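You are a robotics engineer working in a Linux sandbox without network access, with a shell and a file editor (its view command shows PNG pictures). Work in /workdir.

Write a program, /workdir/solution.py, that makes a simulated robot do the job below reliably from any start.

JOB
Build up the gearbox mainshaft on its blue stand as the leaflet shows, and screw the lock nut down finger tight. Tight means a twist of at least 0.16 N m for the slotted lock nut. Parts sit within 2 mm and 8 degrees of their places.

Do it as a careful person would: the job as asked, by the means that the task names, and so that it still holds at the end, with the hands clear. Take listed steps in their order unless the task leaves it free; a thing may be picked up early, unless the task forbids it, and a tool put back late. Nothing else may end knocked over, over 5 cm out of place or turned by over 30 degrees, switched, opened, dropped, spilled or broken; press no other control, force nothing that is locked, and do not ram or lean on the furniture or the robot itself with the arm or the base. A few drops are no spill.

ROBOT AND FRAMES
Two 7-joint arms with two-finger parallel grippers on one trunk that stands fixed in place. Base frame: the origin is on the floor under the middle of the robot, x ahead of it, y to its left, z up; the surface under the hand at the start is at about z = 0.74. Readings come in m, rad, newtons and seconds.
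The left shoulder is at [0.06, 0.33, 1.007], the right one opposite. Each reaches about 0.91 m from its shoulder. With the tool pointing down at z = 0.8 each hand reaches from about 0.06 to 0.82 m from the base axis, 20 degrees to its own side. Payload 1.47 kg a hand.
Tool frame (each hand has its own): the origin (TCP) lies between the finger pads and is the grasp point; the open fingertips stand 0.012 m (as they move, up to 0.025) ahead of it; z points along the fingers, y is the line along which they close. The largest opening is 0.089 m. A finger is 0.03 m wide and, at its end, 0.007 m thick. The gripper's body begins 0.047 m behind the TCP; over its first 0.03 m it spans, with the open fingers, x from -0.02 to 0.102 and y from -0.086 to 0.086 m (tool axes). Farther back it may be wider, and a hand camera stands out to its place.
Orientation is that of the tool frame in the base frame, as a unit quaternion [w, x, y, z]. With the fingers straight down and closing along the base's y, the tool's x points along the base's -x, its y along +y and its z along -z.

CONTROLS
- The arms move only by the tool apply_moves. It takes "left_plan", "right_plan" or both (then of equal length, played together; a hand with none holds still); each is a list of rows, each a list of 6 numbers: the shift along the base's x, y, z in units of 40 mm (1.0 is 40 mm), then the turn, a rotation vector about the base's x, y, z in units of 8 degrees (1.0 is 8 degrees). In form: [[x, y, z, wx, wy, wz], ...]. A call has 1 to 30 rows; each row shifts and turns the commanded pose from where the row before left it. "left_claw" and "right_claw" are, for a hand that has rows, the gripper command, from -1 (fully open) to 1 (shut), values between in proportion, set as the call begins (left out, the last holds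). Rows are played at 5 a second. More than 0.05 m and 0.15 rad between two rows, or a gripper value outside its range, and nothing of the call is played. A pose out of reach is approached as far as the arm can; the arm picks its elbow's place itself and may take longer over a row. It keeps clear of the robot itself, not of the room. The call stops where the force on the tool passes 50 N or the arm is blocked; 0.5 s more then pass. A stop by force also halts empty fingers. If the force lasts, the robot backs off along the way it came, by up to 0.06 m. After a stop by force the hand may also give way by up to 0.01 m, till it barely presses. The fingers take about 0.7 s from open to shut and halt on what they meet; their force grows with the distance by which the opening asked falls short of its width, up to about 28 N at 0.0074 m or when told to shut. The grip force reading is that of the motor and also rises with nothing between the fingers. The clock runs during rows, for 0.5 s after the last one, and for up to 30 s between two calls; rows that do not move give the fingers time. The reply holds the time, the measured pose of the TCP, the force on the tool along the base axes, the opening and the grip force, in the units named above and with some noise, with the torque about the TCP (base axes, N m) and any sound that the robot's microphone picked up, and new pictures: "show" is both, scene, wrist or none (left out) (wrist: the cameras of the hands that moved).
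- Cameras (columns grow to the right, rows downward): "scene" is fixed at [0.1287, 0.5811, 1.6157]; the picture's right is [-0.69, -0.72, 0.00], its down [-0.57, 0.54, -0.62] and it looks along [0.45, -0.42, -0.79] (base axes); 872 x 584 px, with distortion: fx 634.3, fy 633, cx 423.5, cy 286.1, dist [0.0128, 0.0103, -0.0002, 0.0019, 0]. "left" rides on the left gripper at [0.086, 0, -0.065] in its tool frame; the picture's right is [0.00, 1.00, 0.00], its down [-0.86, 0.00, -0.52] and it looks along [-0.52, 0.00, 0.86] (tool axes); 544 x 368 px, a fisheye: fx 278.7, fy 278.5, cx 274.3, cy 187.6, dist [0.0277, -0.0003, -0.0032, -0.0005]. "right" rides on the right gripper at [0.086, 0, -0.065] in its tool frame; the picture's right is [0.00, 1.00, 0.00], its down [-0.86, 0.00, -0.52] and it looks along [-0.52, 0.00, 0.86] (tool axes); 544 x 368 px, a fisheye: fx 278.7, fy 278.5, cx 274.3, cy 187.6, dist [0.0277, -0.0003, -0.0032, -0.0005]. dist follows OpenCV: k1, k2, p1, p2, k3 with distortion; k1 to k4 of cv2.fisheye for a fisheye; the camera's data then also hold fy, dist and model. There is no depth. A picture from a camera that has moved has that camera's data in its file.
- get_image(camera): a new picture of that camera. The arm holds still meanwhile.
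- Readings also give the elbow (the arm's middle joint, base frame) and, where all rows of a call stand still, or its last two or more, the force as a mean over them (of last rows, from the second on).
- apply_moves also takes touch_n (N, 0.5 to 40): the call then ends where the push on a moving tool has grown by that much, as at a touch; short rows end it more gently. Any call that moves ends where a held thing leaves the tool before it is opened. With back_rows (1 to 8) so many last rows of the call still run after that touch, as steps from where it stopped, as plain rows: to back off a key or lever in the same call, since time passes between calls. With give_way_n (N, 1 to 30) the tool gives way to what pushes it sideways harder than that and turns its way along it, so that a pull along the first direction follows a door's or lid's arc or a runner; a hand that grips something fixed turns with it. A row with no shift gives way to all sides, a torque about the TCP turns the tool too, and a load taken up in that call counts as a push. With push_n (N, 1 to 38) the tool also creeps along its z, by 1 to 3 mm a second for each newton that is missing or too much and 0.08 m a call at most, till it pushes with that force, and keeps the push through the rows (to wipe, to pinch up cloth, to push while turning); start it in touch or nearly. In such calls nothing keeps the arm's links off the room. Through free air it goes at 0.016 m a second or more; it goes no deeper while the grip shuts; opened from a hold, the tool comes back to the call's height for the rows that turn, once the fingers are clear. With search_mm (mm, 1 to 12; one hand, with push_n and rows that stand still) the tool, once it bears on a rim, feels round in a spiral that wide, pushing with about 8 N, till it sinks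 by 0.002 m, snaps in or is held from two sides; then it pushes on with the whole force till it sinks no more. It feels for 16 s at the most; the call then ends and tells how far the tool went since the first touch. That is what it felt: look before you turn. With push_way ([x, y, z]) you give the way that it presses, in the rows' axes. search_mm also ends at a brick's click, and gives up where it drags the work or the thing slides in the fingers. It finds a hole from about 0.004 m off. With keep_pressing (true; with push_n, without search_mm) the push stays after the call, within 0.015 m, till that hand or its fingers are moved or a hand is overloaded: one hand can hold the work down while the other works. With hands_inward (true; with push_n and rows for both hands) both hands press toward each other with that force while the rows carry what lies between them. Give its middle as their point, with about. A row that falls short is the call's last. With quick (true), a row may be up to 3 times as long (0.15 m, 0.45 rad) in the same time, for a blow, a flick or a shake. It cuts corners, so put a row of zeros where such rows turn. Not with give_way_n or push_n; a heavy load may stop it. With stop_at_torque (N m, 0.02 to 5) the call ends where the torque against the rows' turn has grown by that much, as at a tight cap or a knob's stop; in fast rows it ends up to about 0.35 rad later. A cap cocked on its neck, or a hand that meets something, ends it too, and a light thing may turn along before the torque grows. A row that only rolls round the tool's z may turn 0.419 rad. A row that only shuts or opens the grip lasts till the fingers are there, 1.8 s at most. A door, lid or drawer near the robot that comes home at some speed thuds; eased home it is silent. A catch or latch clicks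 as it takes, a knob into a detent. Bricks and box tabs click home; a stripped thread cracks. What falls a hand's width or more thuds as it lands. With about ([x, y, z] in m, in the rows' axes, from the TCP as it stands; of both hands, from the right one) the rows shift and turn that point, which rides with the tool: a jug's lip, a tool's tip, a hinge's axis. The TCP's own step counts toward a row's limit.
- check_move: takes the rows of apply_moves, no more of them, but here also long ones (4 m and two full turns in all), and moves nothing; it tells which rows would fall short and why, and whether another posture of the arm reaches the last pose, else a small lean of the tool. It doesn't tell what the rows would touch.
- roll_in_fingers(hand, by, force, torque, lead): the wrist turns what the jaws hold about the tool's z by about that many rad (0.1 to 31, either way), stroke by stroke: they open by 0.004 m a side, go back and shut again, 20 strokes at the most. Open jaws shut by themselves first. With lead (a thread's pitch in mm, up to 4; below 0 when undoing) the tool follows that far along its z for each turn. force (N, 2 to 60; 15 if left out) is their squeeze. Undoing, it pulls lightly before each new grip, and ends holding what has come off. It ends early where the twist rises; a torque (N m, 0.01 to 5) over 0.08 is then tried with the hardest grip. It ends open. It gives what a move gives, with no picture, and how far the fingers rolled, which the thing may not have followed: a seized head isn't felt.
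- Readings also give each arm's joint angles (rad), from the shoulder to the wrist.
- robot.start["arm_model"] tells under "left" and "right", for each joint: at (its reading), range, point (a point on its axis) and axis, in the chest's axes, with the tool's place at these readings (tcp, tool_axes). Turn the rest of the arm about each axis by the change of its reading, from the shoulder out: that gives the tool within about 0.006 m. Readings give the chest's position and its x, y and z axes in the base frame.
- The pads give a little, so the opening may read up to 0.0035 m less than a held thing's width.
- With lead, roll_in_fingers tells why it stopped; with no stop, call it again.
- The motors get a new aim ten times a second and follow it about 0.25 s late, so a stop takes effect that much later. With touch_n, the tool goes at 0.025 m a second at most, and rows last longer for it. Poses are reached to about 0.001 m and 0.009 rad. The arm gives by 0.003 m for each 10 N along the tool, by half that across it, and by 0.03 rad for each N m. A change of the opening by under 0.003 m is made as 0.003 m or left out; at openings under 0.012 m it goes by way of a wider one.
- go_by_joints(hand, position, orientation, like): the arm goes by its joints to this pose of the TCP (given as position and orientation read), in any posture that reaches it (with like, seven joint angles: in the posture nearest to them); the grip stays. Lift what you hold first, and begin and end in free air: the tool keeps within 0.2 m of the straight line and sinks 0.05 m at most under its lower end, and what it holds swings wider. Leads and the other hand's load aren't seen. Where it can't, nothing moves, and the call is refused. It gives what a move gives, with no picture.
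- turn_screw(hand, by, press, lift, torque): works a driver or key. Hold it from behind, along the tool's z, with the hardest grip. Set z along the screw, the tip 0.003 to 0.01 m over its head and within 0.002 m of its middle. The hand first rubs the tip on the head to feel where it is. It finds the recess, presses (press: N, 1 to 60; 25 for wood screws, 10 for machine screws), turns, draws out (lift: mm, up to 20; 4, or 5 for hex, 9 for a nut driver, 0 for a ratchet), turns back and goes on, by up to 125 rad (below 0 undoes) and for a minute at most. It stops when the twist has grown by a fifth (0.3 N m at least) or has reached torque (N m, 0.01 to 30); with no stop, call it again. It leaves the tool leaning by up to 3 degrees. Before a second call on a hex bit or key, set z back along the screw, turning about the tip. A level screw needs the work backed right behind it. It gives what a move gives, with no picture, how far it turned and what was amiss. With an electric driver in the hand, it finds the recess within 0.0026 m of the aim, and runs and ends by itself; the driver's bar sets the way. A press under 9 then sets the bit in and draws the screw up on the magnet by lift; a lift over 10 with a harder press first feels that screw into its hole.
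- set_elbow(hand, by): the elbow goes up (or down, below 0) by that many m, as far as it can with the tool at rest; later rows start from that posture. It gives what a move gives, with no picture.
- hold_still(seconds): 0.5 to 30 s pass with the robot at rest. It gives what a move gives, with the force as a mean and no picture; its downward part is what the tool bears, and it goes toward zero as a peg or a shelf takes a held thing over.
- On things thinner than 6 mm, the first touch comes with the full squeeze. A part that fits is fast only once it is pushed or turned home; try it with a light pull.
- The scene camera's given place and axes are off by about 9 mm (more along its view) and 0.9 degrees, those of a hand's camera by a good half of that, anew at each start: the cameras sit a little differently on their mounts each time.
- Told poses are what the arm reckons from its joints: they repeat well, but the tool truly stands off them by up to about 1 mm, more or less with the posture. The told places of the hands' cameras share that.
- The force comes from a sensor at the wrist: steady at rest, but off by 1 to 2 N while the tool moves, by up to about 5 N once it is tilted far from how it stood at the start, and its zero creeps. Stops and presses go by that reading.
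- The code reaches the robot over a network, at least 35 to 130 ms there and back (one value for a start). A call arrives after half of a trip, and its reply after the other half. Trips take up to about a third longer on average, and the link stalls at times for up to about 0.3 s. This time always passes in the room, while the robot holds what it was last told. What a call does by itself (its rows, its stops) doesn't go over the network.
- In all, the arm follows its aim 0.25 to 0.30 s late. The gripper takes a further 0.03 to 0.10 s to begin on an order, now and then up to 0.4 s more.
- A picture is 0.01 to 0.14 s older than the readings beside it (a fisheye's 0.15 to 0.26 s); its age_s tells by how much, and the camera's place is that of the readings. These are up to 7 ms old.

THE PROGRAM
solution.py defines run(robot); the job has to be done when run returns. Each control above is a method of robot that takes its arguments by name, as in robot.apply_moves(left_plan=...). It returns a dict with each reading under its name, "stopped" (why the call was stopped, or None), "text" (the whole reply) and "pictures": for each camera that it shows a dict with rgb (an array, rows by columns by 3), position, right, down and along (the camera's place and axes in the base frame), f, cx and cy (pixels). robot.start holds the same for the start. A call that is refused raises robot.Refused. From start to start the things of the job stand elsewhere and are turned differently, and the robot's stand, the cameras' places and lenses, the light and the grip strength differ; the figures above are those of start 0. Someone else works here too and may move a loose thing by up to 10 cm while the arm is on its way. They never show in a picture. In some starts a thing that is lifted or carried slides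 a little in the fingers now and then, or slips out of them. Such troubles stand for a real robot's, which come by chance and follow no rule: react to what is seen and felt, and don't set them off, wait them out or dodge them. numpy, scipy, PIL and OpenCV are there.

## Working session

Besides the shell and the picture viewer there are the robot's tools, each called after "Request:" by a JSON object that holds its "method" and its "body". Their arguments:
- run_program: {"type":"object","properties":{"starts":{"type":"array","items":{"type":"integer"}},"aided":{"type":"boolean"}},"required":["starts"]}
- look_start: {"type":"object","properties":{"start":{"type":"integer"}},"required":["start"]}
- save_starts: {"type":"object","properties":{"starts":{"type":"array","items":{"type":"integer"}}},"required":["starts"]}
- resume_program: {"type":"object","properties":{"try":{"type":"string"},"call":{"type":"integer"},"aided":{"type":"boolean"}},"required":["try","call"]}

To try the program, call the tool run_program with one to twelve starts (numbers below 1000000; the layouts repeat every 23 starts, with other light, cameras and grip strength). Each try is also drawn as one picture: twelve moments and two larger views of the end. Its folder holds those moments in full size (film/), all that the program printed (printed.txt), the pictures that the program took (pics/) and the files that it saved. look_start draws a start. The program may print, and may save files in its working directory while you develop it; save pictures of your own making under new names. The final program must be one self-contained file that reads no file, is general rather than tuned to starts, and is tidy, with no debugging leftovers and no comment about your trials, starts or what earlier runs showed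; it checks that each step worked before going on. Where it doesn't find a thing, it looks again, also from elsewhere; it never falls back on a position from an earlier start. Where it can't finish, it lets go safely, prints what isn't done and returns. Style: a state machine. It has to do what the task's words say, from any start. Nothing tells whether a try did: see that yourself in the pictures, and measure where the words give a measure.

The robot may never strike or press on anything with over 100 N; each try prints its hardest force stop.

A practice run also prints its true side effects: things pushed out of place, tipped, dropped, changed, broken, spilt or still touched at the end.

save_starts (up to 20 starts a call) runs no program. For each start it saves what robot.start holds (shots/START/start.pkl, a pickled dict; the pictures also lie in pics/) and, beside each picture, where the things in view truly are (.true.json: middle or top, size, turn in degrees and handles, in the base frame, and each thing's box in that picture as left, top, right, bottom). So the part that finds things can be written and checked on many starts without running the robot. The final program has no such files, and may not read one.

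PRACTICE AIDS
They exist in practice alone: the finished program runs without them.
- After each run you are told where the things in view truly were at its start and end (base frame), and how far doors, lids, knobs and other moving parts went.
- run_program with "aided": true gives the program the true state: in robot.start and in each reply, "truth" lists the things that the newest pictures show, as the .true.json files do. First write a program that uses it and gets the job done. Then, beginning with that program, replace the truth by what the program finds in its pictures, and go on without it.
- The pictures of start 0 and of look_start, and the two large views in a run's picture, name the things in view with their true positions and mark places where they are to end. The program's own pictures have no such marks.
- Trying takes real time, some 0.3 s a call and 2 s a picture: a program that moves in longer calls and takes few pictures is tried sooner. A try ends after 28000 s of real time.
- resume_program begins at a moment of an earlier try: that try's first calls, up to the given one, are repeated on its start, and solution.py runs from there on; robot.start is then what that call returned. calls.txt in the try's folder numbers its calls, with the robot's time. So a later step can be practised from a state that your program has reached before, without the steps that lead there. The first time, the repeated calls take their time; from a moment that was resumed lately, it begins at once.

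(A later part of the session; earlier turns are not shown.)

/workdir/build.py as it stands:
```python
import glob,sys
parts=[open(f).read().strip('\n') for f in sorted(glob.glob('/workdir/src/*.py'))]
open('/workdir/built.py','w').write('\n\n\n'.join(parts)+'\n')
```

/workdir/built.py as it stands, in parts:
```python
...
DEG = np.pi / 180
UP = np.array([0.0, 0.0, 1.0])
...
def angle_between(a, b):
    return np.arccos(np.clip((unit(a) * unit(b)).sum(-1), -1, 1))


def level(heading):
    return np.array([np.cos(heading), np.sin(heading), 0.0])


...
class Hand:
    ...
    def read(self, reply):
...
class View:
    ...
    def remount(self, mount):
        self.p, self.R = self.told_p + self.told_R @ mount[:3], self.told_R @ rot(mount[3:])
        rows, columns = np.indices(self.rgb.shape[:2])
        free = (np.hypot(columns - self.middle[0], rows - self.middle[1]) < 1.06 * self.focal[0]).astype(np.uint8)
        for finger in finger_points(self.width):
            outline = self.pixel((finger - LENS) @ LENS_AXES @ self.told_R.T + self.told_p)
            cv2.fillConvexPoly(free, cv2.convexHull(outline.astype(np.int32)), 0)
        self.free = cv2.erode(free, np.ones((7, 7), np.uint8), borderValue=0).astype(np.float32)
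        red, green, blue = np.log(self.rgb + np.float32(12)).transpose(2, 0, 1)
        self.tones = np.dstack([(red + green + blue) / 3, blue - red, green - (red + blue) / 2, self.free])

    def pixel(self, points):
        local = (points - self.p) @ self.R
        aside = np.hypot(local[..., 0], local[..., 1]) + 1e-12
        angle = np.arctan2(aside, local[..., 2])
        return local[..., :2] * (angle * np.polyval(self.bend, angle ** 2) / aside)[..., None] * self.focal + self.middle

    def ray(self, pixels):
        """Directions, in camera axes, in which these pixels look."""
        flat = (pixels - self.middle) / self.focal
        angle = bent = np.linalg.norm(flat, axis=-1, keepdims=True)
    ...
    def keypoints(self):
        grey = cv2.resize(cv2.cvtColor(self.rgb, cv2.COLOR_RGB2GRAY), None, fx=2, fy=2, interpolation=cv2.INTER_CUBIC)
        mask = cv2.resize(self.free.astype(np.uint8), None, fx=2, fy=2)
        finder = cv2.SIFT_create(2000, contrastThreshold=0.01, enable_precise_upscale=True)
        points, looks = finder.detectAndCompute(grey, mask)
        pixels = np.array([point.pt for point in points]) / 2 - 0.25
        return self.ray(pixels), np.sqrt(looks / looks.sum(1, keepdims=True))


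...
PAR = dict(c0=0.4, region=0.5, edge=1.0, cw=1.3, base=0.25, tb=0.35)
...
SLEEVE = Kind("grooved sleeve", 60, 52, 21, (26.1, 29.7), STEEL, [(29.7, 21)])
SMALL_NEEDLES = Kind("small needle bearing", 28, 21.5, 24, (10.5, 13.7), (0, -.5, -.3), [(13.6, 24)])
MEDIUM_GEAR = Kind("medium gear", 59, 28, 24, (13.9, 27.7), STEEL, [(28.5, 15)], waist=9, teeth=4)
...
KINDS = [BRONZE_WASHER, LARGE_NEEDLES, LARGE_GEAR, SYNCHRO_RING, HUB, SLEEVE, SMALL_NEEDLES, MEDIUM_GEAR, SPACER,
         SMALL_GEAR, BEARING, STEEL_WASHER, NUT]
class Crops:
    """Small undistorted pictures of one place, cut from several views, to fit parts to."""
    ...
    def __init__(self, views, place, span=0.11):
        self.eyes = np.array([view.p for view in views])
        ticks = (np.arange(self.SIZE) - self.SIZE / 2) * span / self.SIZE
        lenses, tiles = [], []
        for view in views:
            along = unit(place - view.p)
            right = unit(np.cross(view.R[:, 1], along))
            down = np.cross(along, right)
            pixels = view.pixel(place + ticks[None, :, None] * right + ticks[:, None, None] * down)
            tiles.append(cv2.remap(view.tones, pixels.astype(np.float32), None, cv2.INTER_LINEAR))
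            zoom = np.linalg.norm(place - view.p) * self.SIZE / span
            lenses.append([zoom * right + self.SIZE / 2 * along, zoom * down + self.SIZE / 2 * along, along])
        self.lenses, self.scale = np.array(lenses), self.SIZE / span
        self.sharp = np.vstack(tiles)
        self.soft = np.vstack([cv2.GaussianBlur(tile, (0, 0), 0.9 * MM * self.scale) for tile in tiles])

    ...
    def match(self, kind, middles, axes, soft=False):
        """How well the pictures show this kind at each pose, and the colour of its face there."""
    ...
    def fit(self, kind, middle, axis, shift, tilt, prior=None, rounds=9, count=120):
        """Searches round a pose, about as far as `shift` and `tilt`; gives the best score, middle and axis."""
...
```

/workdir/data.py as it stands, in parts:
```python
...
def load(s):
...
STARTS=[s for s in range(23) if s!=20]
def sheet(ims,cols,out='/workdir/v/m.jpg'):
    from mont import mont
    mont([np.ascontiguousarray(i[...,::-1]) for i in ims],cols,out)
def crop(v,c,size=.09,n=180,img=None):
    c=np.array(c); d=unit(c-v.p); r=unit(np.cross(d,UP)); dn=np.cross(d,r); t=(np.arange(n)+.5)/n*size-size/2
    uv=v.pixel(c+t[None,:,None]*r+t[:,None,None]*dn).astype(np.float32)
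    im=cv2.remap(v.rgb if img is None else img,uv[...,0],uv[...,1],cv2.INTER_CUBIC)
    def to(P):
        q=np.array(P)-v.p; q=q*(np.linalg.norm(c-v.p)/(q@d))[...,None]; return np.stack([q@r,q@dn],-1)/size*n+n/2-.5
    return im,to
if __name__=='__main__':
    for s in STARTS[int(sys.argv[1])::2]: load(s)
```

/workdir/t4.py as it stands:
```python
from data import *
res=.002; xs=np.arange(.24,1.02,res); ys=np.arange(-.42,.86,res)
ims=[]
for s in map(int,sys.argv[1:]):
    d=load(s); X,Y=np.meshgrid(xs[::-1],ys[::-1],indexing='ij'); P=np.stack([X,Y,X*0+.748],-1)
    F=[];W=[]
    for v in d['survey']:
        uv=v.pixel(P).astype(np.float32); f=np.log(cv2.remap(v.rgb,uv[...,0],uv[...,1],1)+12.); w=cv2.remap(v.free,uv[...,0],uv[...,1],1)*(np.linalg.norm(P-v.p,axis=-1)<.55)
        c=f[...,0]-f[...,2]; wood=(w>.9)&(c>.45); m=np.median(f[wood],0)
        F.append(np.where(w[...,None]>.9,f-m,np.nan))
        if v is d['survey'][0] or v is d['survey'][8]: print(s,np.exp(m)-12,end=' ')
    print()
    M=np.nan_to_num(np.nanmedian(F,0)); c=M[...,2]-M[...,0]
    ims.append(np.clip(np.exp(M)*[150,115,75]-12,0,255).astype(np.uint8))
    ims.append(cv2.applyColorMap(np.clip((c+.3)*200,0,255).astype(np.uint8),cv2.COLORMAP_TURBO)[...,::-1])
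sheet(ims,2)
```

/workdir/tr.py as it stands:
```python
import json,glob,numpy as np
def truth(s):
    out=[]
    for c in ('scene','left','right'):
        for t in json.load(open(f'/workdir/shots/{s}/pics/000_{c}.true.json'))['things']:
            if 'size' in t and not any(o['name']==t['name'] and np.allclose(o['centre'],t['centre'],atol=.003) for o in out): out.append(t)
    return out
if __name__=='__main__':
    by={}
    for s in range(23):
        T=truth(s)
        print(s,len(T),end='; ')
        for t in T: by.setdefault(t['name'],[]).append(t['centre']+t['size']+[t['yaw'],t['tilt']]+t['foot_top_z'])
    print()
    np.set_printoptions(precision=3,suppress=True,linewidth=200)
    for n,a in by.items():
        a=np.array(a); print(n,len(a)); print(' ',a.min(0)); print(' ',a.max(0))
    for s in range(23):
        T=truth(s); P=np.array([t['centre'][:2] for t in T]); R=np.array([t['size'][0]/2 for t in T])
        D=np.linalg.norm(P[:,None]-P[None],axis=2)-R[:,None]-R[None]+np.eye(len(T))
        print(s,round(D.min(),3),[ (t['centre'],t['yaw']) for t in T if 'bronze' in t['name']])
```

```bash
cd /workdir; export OMP_NUM_THREADS=1; python3 - <<'E'
s=open('/workdir/src/e_view.py').read()
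a=s.index("        self.free = cv2.erode("); b=s.index("    def pixel(")
s=s[:a]+'''        self.free = cv2.erode(free, np.ones((7, 7), np.uint8), borderValue=0)

    def tones(self, points):
        """Log brightness, blueness and greenness at a grid of points, and whether the picture shows them."""
        pixels = self.pixel(points).astype(np.float32)
        red, green, blue = np.log(cv2.remap(self.rgb, pixels, None, cv2.INTER_CUBIC) + np.float32(12)).transpose(2, 0, 1)
        shown = cv2.remap(self.free, pixels, None, cv2.INTER_NEAREST)
        return np.dstack([(red + green + blue) / 3, blue - red, green - (red + blue) / 2, shown])

    def shows(self, place, radius=0.02):
        return self.tones(place + radius * np.array([[level(turn) for turn in np.arange(6) * np.pi / 3]]))[..., 3].all()

'''+s[b:]
s=s.replace("self.free.astype(np.uint8)","self.free")
open('/workdir/src/e_view.py','w').write(s)
s=open('/workdir/src/f_fit.py').read()
s=s.replace("""            pixels = view.pixel(place + ticks[None, :, None] * right + ticks[:, None, None] * down)
            tiles.append(cv2.remap(view.tones, pixels.astype(np.float32), None, cv2.INTER_LINEAR))
""","""            tiles.append(view.tones(place + ticks[None, :, None] * right + ticks[:, None, None] * down))
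""")
open('/workdir/src/f_fit.py','w').write(s)
E
cat > t6.py <<'E'
from data import *
import built
K={k.name:k for k in KINDS}
def cases(starts,extra=0):
    out=[]
    for s in starts:
        d=load(s)
        for t in d['parts']:
            if len(t['views'])<2 or t['tilt']>60 or (s==0 and 'small needle' in t['name']): continue
            c=np.array(t['centre']); out.append((s,t,t['views']+sorted([v for v in d['survey'] if v.shows(c)],key=lambda v:np.linalg.norm(v.p-c))[:extra]))
    return out
def ev(C,pars,verbose=True):
    rng=np.random.default_rng(1); RR=[[] for p in pars]
    for s,t,vs in C:
        k=K[t['name']]; c=np.array(t['centre']); cr=Crops(vs,c+[.002,-.001,.003]); c0=c+rng.normal(size=3)*.002
        for R,ch in zip(RR,pars):
            old=dict(PAR); PAR.update(ch)
            sc,m,a=cr.fit(k,c0,UP,.003,.18); PAR.update(old)
            R.append([KINDS.index(k),s,sc,*((m-c)*1e3),angle_between(a,UP)/DEG-t['tilt'],t['tilt']])
    for R,ch in zip(RR,pars):
        R=np.array(R); bad=(np.hypot(R[:,3],R[:,4])>2.5)|(abs(R[:,5])>4)|(abs(R[:,6])>7)
        print(ch,'bad',bad.sum(),len(R),'rms',np.sqrt((R[~bad,3:7]**2).mean(0)))
        if verbose and not ch:
            for i,k in enumerate(KINDS):
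                r=R[(R[:,0]==i)&~bad]; print(k.name.ljust(22),'score',np.percentile(r[:,2],[0,50]).round(2),'mean',r[:,3:7].mean(0).round(1),'sd',r[:,3:7].std(0).round(1))
            print(R[bad][:20].round(1))
if __name__=='__main__':
    ev(cases(STARTS,int(sys.argv[1])),[{},dict(region=0),dict(region=1),dict(c0=.8),dict(cw=.8)])
E
python3 build.py; ulimit -v 2500000; (timeout 300 python3 t6.py 0 > o1.txt 2>&1 &  timeout 300 python3 t6.py 3 > o2.txt 2>&1; wait); cat o1.txt o2.txt
```

```text
{} bad 12 285 rms [0.69  0.708 1.307 2.813]
bronze thrust washer   score [0.49 0.6 ] mean [-0.1 -0.3 -0.5  1. ] sd [0.5 0.5 0.7 0.6]
large needle bearing   score [0.2  0.44] mean [-0.3 -0.6 -1.1  3.3] sd [0.7 0.6 0.8 1.7]
large gear             score [0.29 0.37] mean [-0.  -0.4 -0.8  1.5] sd [0.7 0.7 0.8 1.1]
brass synchro ring     score [0.52 0.6 ] mean [-0.2 -0.1 -2.4  3.6] sd [0.5 0.9 1.1 1.9]
splined hub            score [0.43 0.5 ] mean [ 0.3 -0.1 -0.3  2.3] sd [0.7 0.7 0.8 1.5]
grooved sleeve         score [0.18 0.36] mean [ 0.1 -0.3 -0.2  1.1] sd [0.9 0.5 0.9 1. ]
small needle bearing   score [0.45 0.55] mean [ 0.  -0.3 -1.1  0.5] sd [0.5 0.6 0.6 0.4]
medium gear            score [0.29 0.49] mean [ 0.3 -0.3 -0.6  1.6] sd [0.7 0.7 0.7 1.3]
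black spacer           score [0.4  0.45] mean [-0.1 -0.4 -0.2  1.4] sd [0.7 0.5 0.9 1. ]
small gear             score [0.34 0.48] mean [ 0.2 -0.5 -0.2  2.5] sd [0.9 0.6 1.  2.2]
ball bearing           score [0.36 0.47] mean [ 0.1 -0.4 -0.8  1.2] sd [0.6 0.6 0.7 0.7]
steel washer           score [0.1  0.31] mean [-0.1 -0.1  0.   4.7] sd [0.6 0.5 0.6 1.3]
slotted lock nut       score [0.36 0.41] mean [-0.1 -0.1 -0.6  1.9] sd [0.6 0.6 0.7 1.5]
[[ 3.   1.   0.6 -0.9  0.1 -2.4 13.5  0. ]
 [ 3.   2.   0.6 -0.3  0.3 -2.6  7.9  0. ]
 [ 3.   3.   0.5 -0.6  1.2 -4.2  8.8  0. ]
 [ 3.   4.   0.5 -1.1 -0.5 -2.8  7.2  0. ]
 [ 3.   5.   0.6 -0.8  1.4 -3.6  8.6  0. ]
 [ 1.   7.   0.3  0.9  2.  -0.7  7.6 17. ]
 [ 3.  10.   0.6  0.4 -0.5 -2.3  7.2  0. ]
 [ 3.  13.   0.6 -0.3 -0.7 -4.   5.3  0. ]
 [ 3.  14.   0.6  0.3  0.7 -4.4  5.7  0. ]
 [ 3.  18.   0.6  0.2 -0.5 -3.7  7.1  0. ]
 [ 3.  22.   0.6 -1.  -0.1 -3.7  7.6  0. ]
 [ 3.  22.   0.6 -1.4 -0.8 -4.  11.8  0. ]]
{'region': 0} bad 14 285 rms [0.681 0.708 1.366 2.983]
{'region': 1} bad 11 285 rms [0.695 0.739 1.299 2.826]
{'c0': 0.8} bad 12 285 rms [0.681 0.7   1.408 2.748]
{'cw': 0.8} bad 18 285 rms [0.686 0.719 1.346 2.796]
{} bad 5 285 rms [0.598 0.598 1.401 2.548]
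bronze thrust washer   score [0.39 0.47] mean [ 0.1 -0.2 -0.8  1.3] sd [0.5 0.5 0.6 0.6]
large needle bearing   score [0.16 0.34] mean [-0.2 -0.4 -1.1  2.9] sd [0.7 0.5 0.7 1.5]
large gear             score [0.23 0.31] mean [ 0.  -0.2 -1.   0.9] sd [0.6 0.6 0.9 0.9]
brass synchro ring     score [0.37 0.45] mean [ 0.1  0.  -2.6  2.5] sd [0.5 0.6 0.7 1.8]
splined hub            score [0.38 0.44] mean [ 0.2 -0.1 -0.7  2.4] sd [0.6 0.5 0.8 1.4]
grooved sleeve         score [0.15 0.28] mean [ 0.2 -0.4 -0.2  1.2] sd [0.7 0.5 0.7 0.9]
small needle bearing   score [0.35 0.43] mean [ 0.1 -0.2 -1.2  0.4] sd [0.5 0.5 0.7 0.3]
medium gear            score [0.26 0.46] mean [ 0.4 -0.4 -0.7  1.9] sd [0.6 0.6 0.7 1. ]
black spacer           score [0.31 0.35] mean [ 0.1 -0.3 -0.4  1.3] sd [0.6 0.5 0.8 1.1]
small gear             score [0.3  0.45] mean [ 0.  -0.3 -0.2  3.2] sd [0.7 0.4 0.8 1.8]
ball bearing           score [0.28 0.37] mean [ 0.1 -0.4 -1.   1.2] sd [0.5 0.5 0.7 0.7]
steel washer           score [0.05 0.2 ] mean [ 0.  -0.1 -0.1  3.8] sd [0.5 0.4 0.6 1.2]
slotted lock nut       score [0.29 0.33] mean [-0.  -0.1 -0.8  2. ] sd [0.6 0.5 0.7 1.3]
[[ 3.   2.   0.5  0.9  0.2 -4.4  8.9  0. ]
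 [ 3.   3.   0.3 -1.3  2.  -3.9 11.1  0. ]
 [ 3.   4.   0.5 -0.4  0.2 -4.1  4.4  0. ]
 [ 3.  17.   0.5  0.2  0.4 -4.   3.2  0. ]
 [ 3.  22.   0.4 -0.6 -0.  -3.9  7.3  0. ]]
{'region': 0} bad 10 285 rms [0.611 0.592 1.396 2.853]
{'region': 1} bad 5 285 rms [0.61  0.623 1.359 2.537]
{'c0': 0.8} bad 4 285 rms [0.609 0.595 1.447 2.558]
{'cw': 0.8} bad 10 285 rms [0.636 0.62  1.352 2.676]
```

```bash
cd /workdir; export OMP_NUM_THREADS=1; ulimit -v 2500000; cat > t9.py <<'E'
from t6 import *
def wood(v):
    r,g,b=np.log(v.rgb[v.free>0][::37]+12.).T; T=np.stack([(r+g+b)/3,b-r,g-(r+b)/2],1); m=(T[:,1]<-.45)
    return np.median(T[m],0)
by={}
for s in STARTS:
    d=load(s); W=np.array([wood(v) for v in d['survey']]); W2=np.array([wood(v) for t in d['parts'] for v in t['views']]); w=np.median(W,0)
    if s%3==0: print(s,w.round(2),W.std(0).round(2),np.median(W2,0).round(2),W2.std(0).round(2))
    for t in d['parts']:
        if t['tilt']>60 or (s==0 and 'small needle' in t['name']): continue
        c=np.array(t['centre']); k=K[t['name']]; vs=sorted([v for v in d['survey'] if v.shows(c)],key=lambda v:np.linalg.norm(v.p-c))[:5]
        if not vs: print('unseen',s,t['name']); continue
        cr=Crops(vs,c); sc,m,a=cr.fit(k,c,UP,.002,.15); col=cr.match(k,m[None],a[None])[1][0]
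        by.setdefault(k.name,[]).append([len(vs),sc,*(np.median(col,0)-w)])
for n,a in by.items():
    a=np.array(a); print(n.ljust(22),*[np.percentile(a[:,i],[0,10,50,90,100]).round(2) for i in range(1,5)],a[:,0].min())
E
timeout 500 python3 t9.py
```

```text
0 [ 4.93 -0.62  0.07] [0.13 0.02 0.  ] [ 5.   -0.61  0.07] [0.13 0.02 0.  ]
3 [ 5.14 -0.61  0.08] [0.1  0.01 0.  ] [ 5.24 -0.59  0.09] [0.12 0.01 0.01]
6 [ 4.83 -0.68  0.07] [0.16 0.02 0.  ] [ 4.83 -0.67  0.07] [0.13 0.02 0.  ]
9 [ 4.91 -0.56  0.04] [0.1  0.01 0.  ] [ 4.92 -0.56  0.04] [0.11 0.01 0.  ]
12 [ 4.89 -0.56  0.07] [0.11 0.01 0.  ] [ 4.88 -0.56  0.07] [0.13 0.02 0.  ]
15 [ 4.8  -0.6   0.07] [0.13 0.01 0.  ] [ 4.84 -0.58  0.07] [0.14 0.01 0.  ]
18 [ 4.77 -0.57  0.08] [0.12 0.01 0.  ] [ 4.84 -0.58  0.08] [0.13 0.02 0.  ]
21 [ 4.74 -0.6   0.08] [0.1  0.01 0.  ] [ 4.76 -0.59  0.08] [0.11 0.01 0.  ]
bronze thrust washer   [0.32 0.33 0.38 0.46 0.48] [-0.36 -0.09  0.01  0.2   0.4 ] [-0.52 -0.51 -0.46 -0.37 -0.16] [0.02 0.02 0.03 0.04 0.08] 5.0
large needle bearing   [0.17 0.21 0.28 0.35 0.39] [-0.16 -0.06  0.14  0.31  0.4 ] [0.37 0.38 0.44 0.48 0.5 ] [-0.06 -0.05 -0.05 -0.05 -0.04] 5.0
large gear             [0.2  0.23 0.27 0.32 0.34] [-0.11 -0.07  0.04  0.53  0.58] [0.47 0.48 0.49 0.53 0.54] [-0.07 -0.06 -0.06 -0.06 -0.05] 4.0
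brass synchro ring     [0.34 0.36 0.43 0.5  0.55] [-0.09  0.02  0.2   0.37  0.46] [-0.36 -0.28 -0.13 -0.03  0.06] [0.06 0.09 0.14 0.18 0.21] 4.0
splined hub            [0.34 0.35 0.41 0.44 0.46] [-1.02 -1.   -0.76 -0.36 -0.22] [0.53 0.55 0.57 0.6  0.64] [-0.08 -0.08 -0.07 -0.07 -0.07] 4.0
grooved sleeve         [0.13 0.13 0.22 0.3  0.34] [-0.15 -0.11  0.13  0.43  0.6 ] [0.43 0.45 0.49 0.52 0.56] [-0.07 -0.06 -0.06 -0.06 -0.05] 4.0
medium gear            [0.26 0.3  0.42 0.46 0.47] [-0.41 -0.36 -0.25  0.16  0.42] [0.5  0.52 0.54 0.56 0.58] [-0.08 -0.07 -0.07 -0.06 -0.06] 4.0
black spacer           [0.23 0.26 0.31 0.36 0.39] [-0.94 -0.91 -0.56 -0.39 -0.34] [0.4  0.46 0.52 0.55 0.59] [-0.08 -0.07 -0.07 -0.06 -0.06] 4.0
small gear             [0.29 0.32 0.43 0.47 0.49] [-0.44 -0.36 -0.27  0.03  0.17] [0.5  0.51 0.53 0.55 0.58] [-0.07 -0.07 -0.07 -0.06 -0.06] 4.0
ball bearing           [0.19 0.22 0.31 0.38 0.4 ] [-1.06 -0.98 -0.69 -0.51 -0.45] [0.43 0.44 0.48 0.52 0.61] [-0.07 -0.07 -0.06 -0.05 -0.05] 4.0
steel washer           [0.06 0.07 0.15 0.2  0.3 ] [-0.1   0.01  0.3   0.62  0.73] [0.5  0.51 0.54 0.57 0.6 ] [-0.07 -0.06 -0.05 -0.05 -0.04] 3.0
slotted lock nut       [0.23 0.23 0.29 0.33 0.37] [-1.09 -1.02 -0.77 -0.51 -0.44] [0.44 0.47 0.54 0.57 0.6 ] [-0.08 -0.07 -0.07 -0.07 -0.06] 4.0
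small needle bearing   [0.22 0.27 0.34 0.4  0.43] [-0.39 -0.34 -0.2  -0.13 -0.02] [-0.39 -0.35 -0.28 -0.21 -0.18] [-0.44 -0.43 -0.38 -0.35 -0.34] 4.0
```

```bash
cd /workdir; export OMP_NUM_THREADS=1; ulimit -v 2500000; sed -i 's/w=cv2.remap(v.free,uv/w=cv2.remap(v.free.astype(np.float32),uv/; s/np.arange(.24,1.02,res)/np.arange(.10,1.02,res)/; s/np.arange(-.42,.86,res)/np.arange(-.5,.96,res)/' t4.py; timeout 200 python3 t4.py 5 10 16 >/dev/null 2>&1
```

```text
(no output)
```

View /workdir/v/m.jpg

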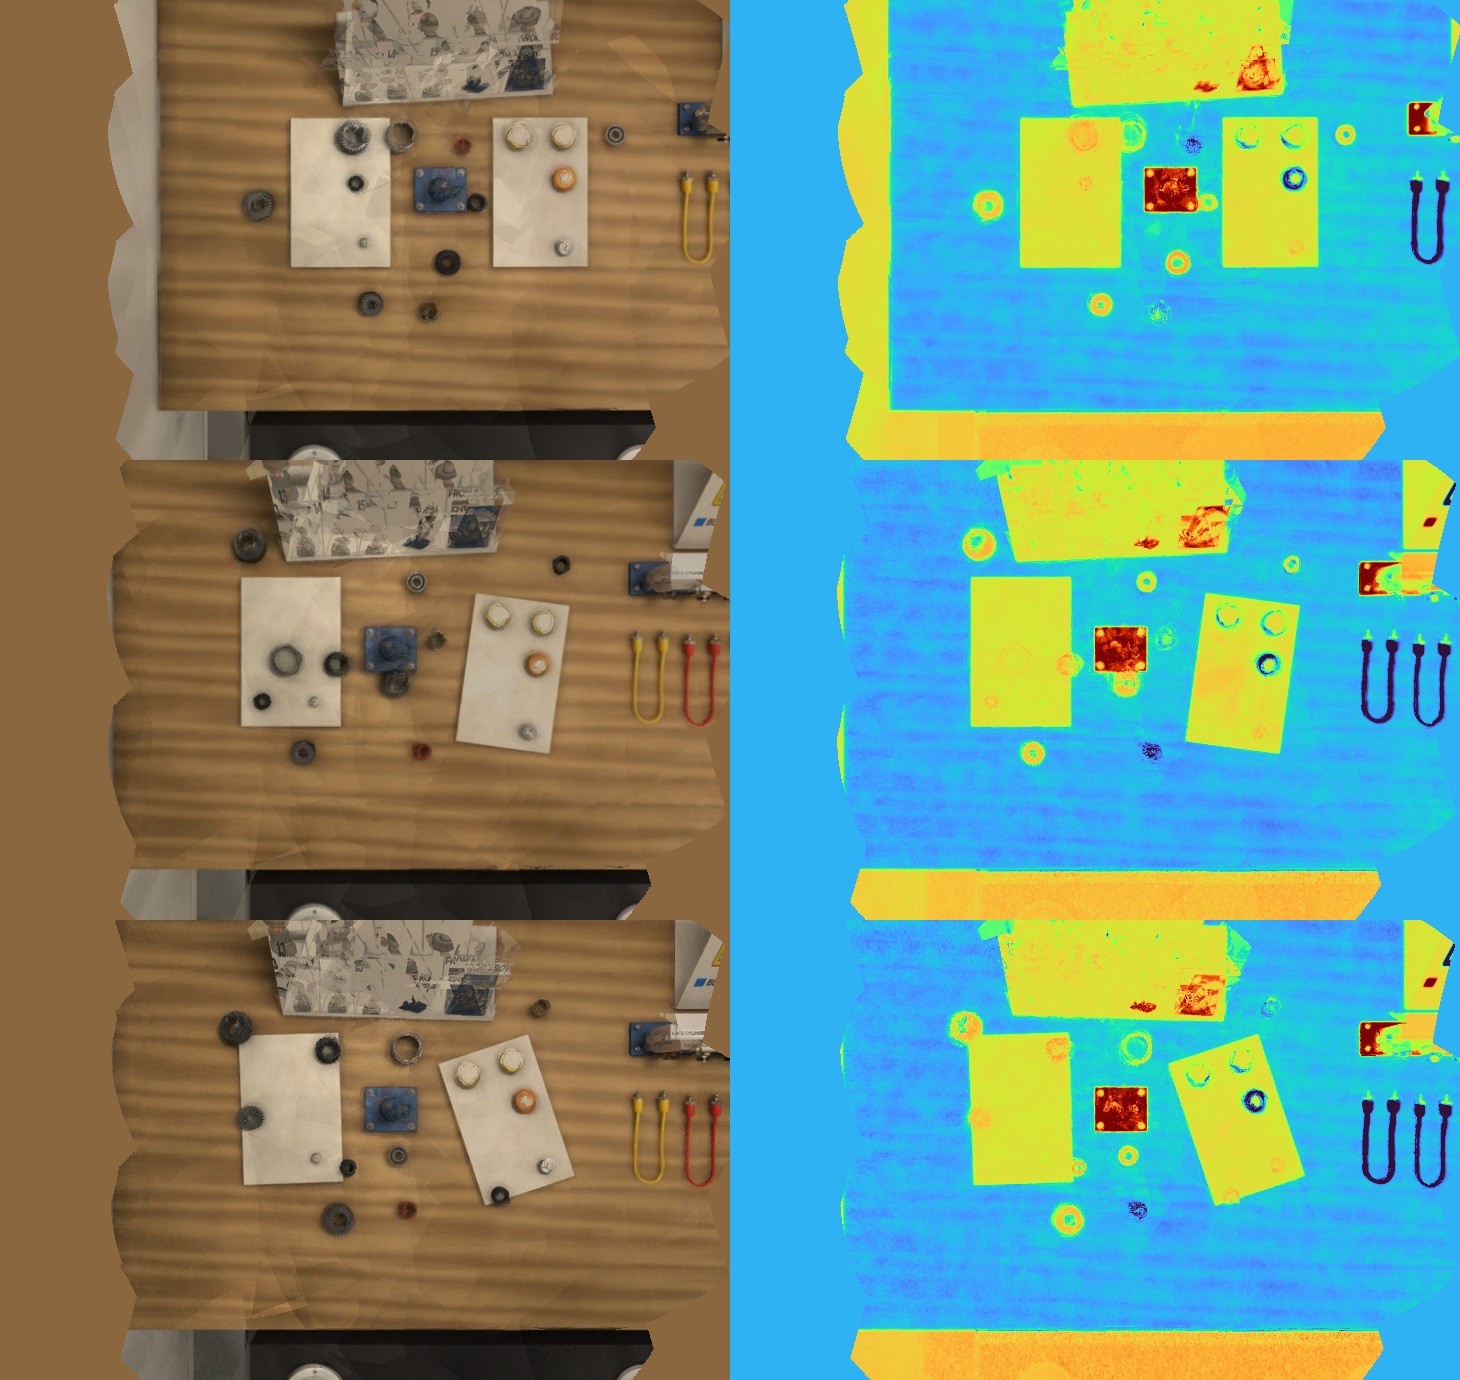

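```bash
cd /workdir; export OMP_NUM_THREADS=1; ulimit -v 2500000; python3 - <<'E'
from data import *
for s in (5,10): 
    d=load(s); print(d['others'])
d=load(5); S=np.array([.64,.077,0])
vs=[v for v in d['survey'] if v.shows(S+UP*.9165)]
print(len(vs))
ims=[crop(v,S+UP*.905,.06,260)[0] for v in vs[:6]]+[crop(v,S+UP*.83,.22,260)[0] for v in vs[:6]]
sheet(ims,6)
E
ls runs/016_start0/pics runs/012_start0/pics | head -70; cat exp1.py | head -90
```

```text
[{'name': 'parts board', 'centre': [0.635, -0.123, 0.751], 'size': [0.19, 0.3, 0.023], 'yaw': -90.0, 'tilt': 0, 'foot_top_z': [0.74, 0.763]}, {'name': 'parts board', 'centre': [0.635, 0.277, 0.751], 'size': [0.2, 0.3, 0.023], 'yaw': -90.0, 'tilt': 0, 'foot_top_z': [0.74, 0.763]}, {'name': 'yellow hose plug', 'centre': [0.656, -0.417, 0.747], 'size': [0.017, 0.015, 0.045], 'yaw': -90.0, 'tilt': 91, 'foot_top_z': [0.74, 0.755]}, {'name': 'leaflet', 'centre': [0.917, 0.067, 0.873], 'size': [0.42, 0.193, 0.265], 'yaw': -87.0, 'tilt': 0, 'foot_top_z': [0.74, 1.005]}]
[{'name': 'parts board', 'centre': [0.591, -0.067, 0.751], 'size': [0.19, 0.3, 0.023], 'yaw': -98.0, 'tilt': 0, 'foot_top_z': [0.74, 0.763]}, {'name': 'yellow hose plug', 'centre': [0.656, -0.317, 0.747], 'size': [0.017, 0.015, 0.045], 'yaw': -90.0, 'tilt': 91, 'foot_top_z': [0.74, 0.755]}, {'name': 'leaflet', 'centre': [0.922, 0.18, 0.873], 'size': [0.42, 0.193, 0.265], 'yaw': -87.0, 'tilt': 0, 'foot_top_z': [0.74, 1.005]}, {'name': 'parts board', 'centre': [0.635, 0.377, 0.751], 'size': [0.2, 0.3, 0.023], 'yaw': -90.0, 'tilt': 0, 'foot_top_z': [0.74, 0.763]}]
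3
runs/012_start0/pics:
142_left.json
142_left.png
146_left.json
146_left.png
155_left.json
155_left.png
159_left.json
159_left.png
163_left.json
163_left.png

runs/016_start0/pics:
062_left.json
062_left.png
064_left.json
064_left.png
066_left.json
066_left.png
069_left.json
069_left.png
072_left.json
072_left.png
075_left.json
075_left.png
078_left.json
078_left.png
081_left.json
081_left.png
from exp0 import *
from kin0 import Arm
np.set_printoptions(precision=4,suppress=True,linewidth=170)
def quat(R): return [float(x) for x in np.roll(Rot.from_matrix(R).as_quat(),1)]
def travel(L,A,p,R):
    p=np.array(p,float)
    q,c=A.postures(p,R); q=q[0]
    if not np.isfinite(c[0]): raise RuntimeError('no IK')
    q0=L.get('joint angles'); t0=L.last['t']
    path=A.fk(q0+(q-q0)*np.linspace(0,1,20)[:,None])[0]
    w=time.time()
    try: L.last=L.r.go_by_joints(hand=L.h,position=[float(x) for x in p],orientation=quat(R),like=[float(x) for x in q])
    except L.r.Refused as e: print('refused',e); return False
    print(' trav dt',round(L.last['t']-t0,1),'dq',abs(q-q0).max().round(2),'qerr',abs(L.get('joint angles')-q).max().round(3),'minz',path[:,2].min().round(3),'err',((L.p-p)*1e3).round(1),np.degrees(rotvec(L.R@R.T)).round(1),L.last['stopped'])
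    return True
def pick(L,A,i,head,lean=45,s=0):
    name,d,h,seat=SEQ[i]
    T=[t for t in truth(s) if t['name']==name]; t=T[-1] if i==6 else T[0]
    c=np.array(t['centre']); foot=t['foot_top_z'][0]
    below=.007 if h<.007 else -.003
    M=aim(D(head),D(lean)); K=np.array([-.015 if lean else 0,0,tip(d)])
    p=np.array([c[0],c[1],foot-below])-M@K
    L.go([*L.p[:2],1.0],claw=1-2*min(.0888,d+.016)/.0888); travel(L,A,[*p[:2],1.0],M)
    L.go(p+[0,0,.05],M,still=1); L.snap()
    L.go(p,M,step=.02); L.say(p,M); L.grip(0,3); L.say()
    G=L.R.T@(np.array([c[0],c[1],foot])-L.p)
    L.go(p+[0,0,.03],M,step=.02); L.go([*p[:2],1.0],M)
    return G
def put(L,A,i,G,head,lean=45,off=(0,0,0)):
    name,d,h,seat=SEQ[i]
    M=aim(D(head),D(lean)); at=lambda z:S+off+[0,0,z]-M@G
    travel(L,A,at(.98),M); L.go(at(TOP+.004),M,step=.02); L.go(at(TOP+.004),M,still=2); L.say(at(TOP+.004),M); L.snap()
    goal=max(seat-.001,TOP-.115)
    L.go(at(goal),M,step=.005,touch_n=6); L.say(at(goal),M)
    L.play([[0]*6]*3); print('   foot',(L.p+L.R@G).round(4),'seat',seat)
    L.snap()
```

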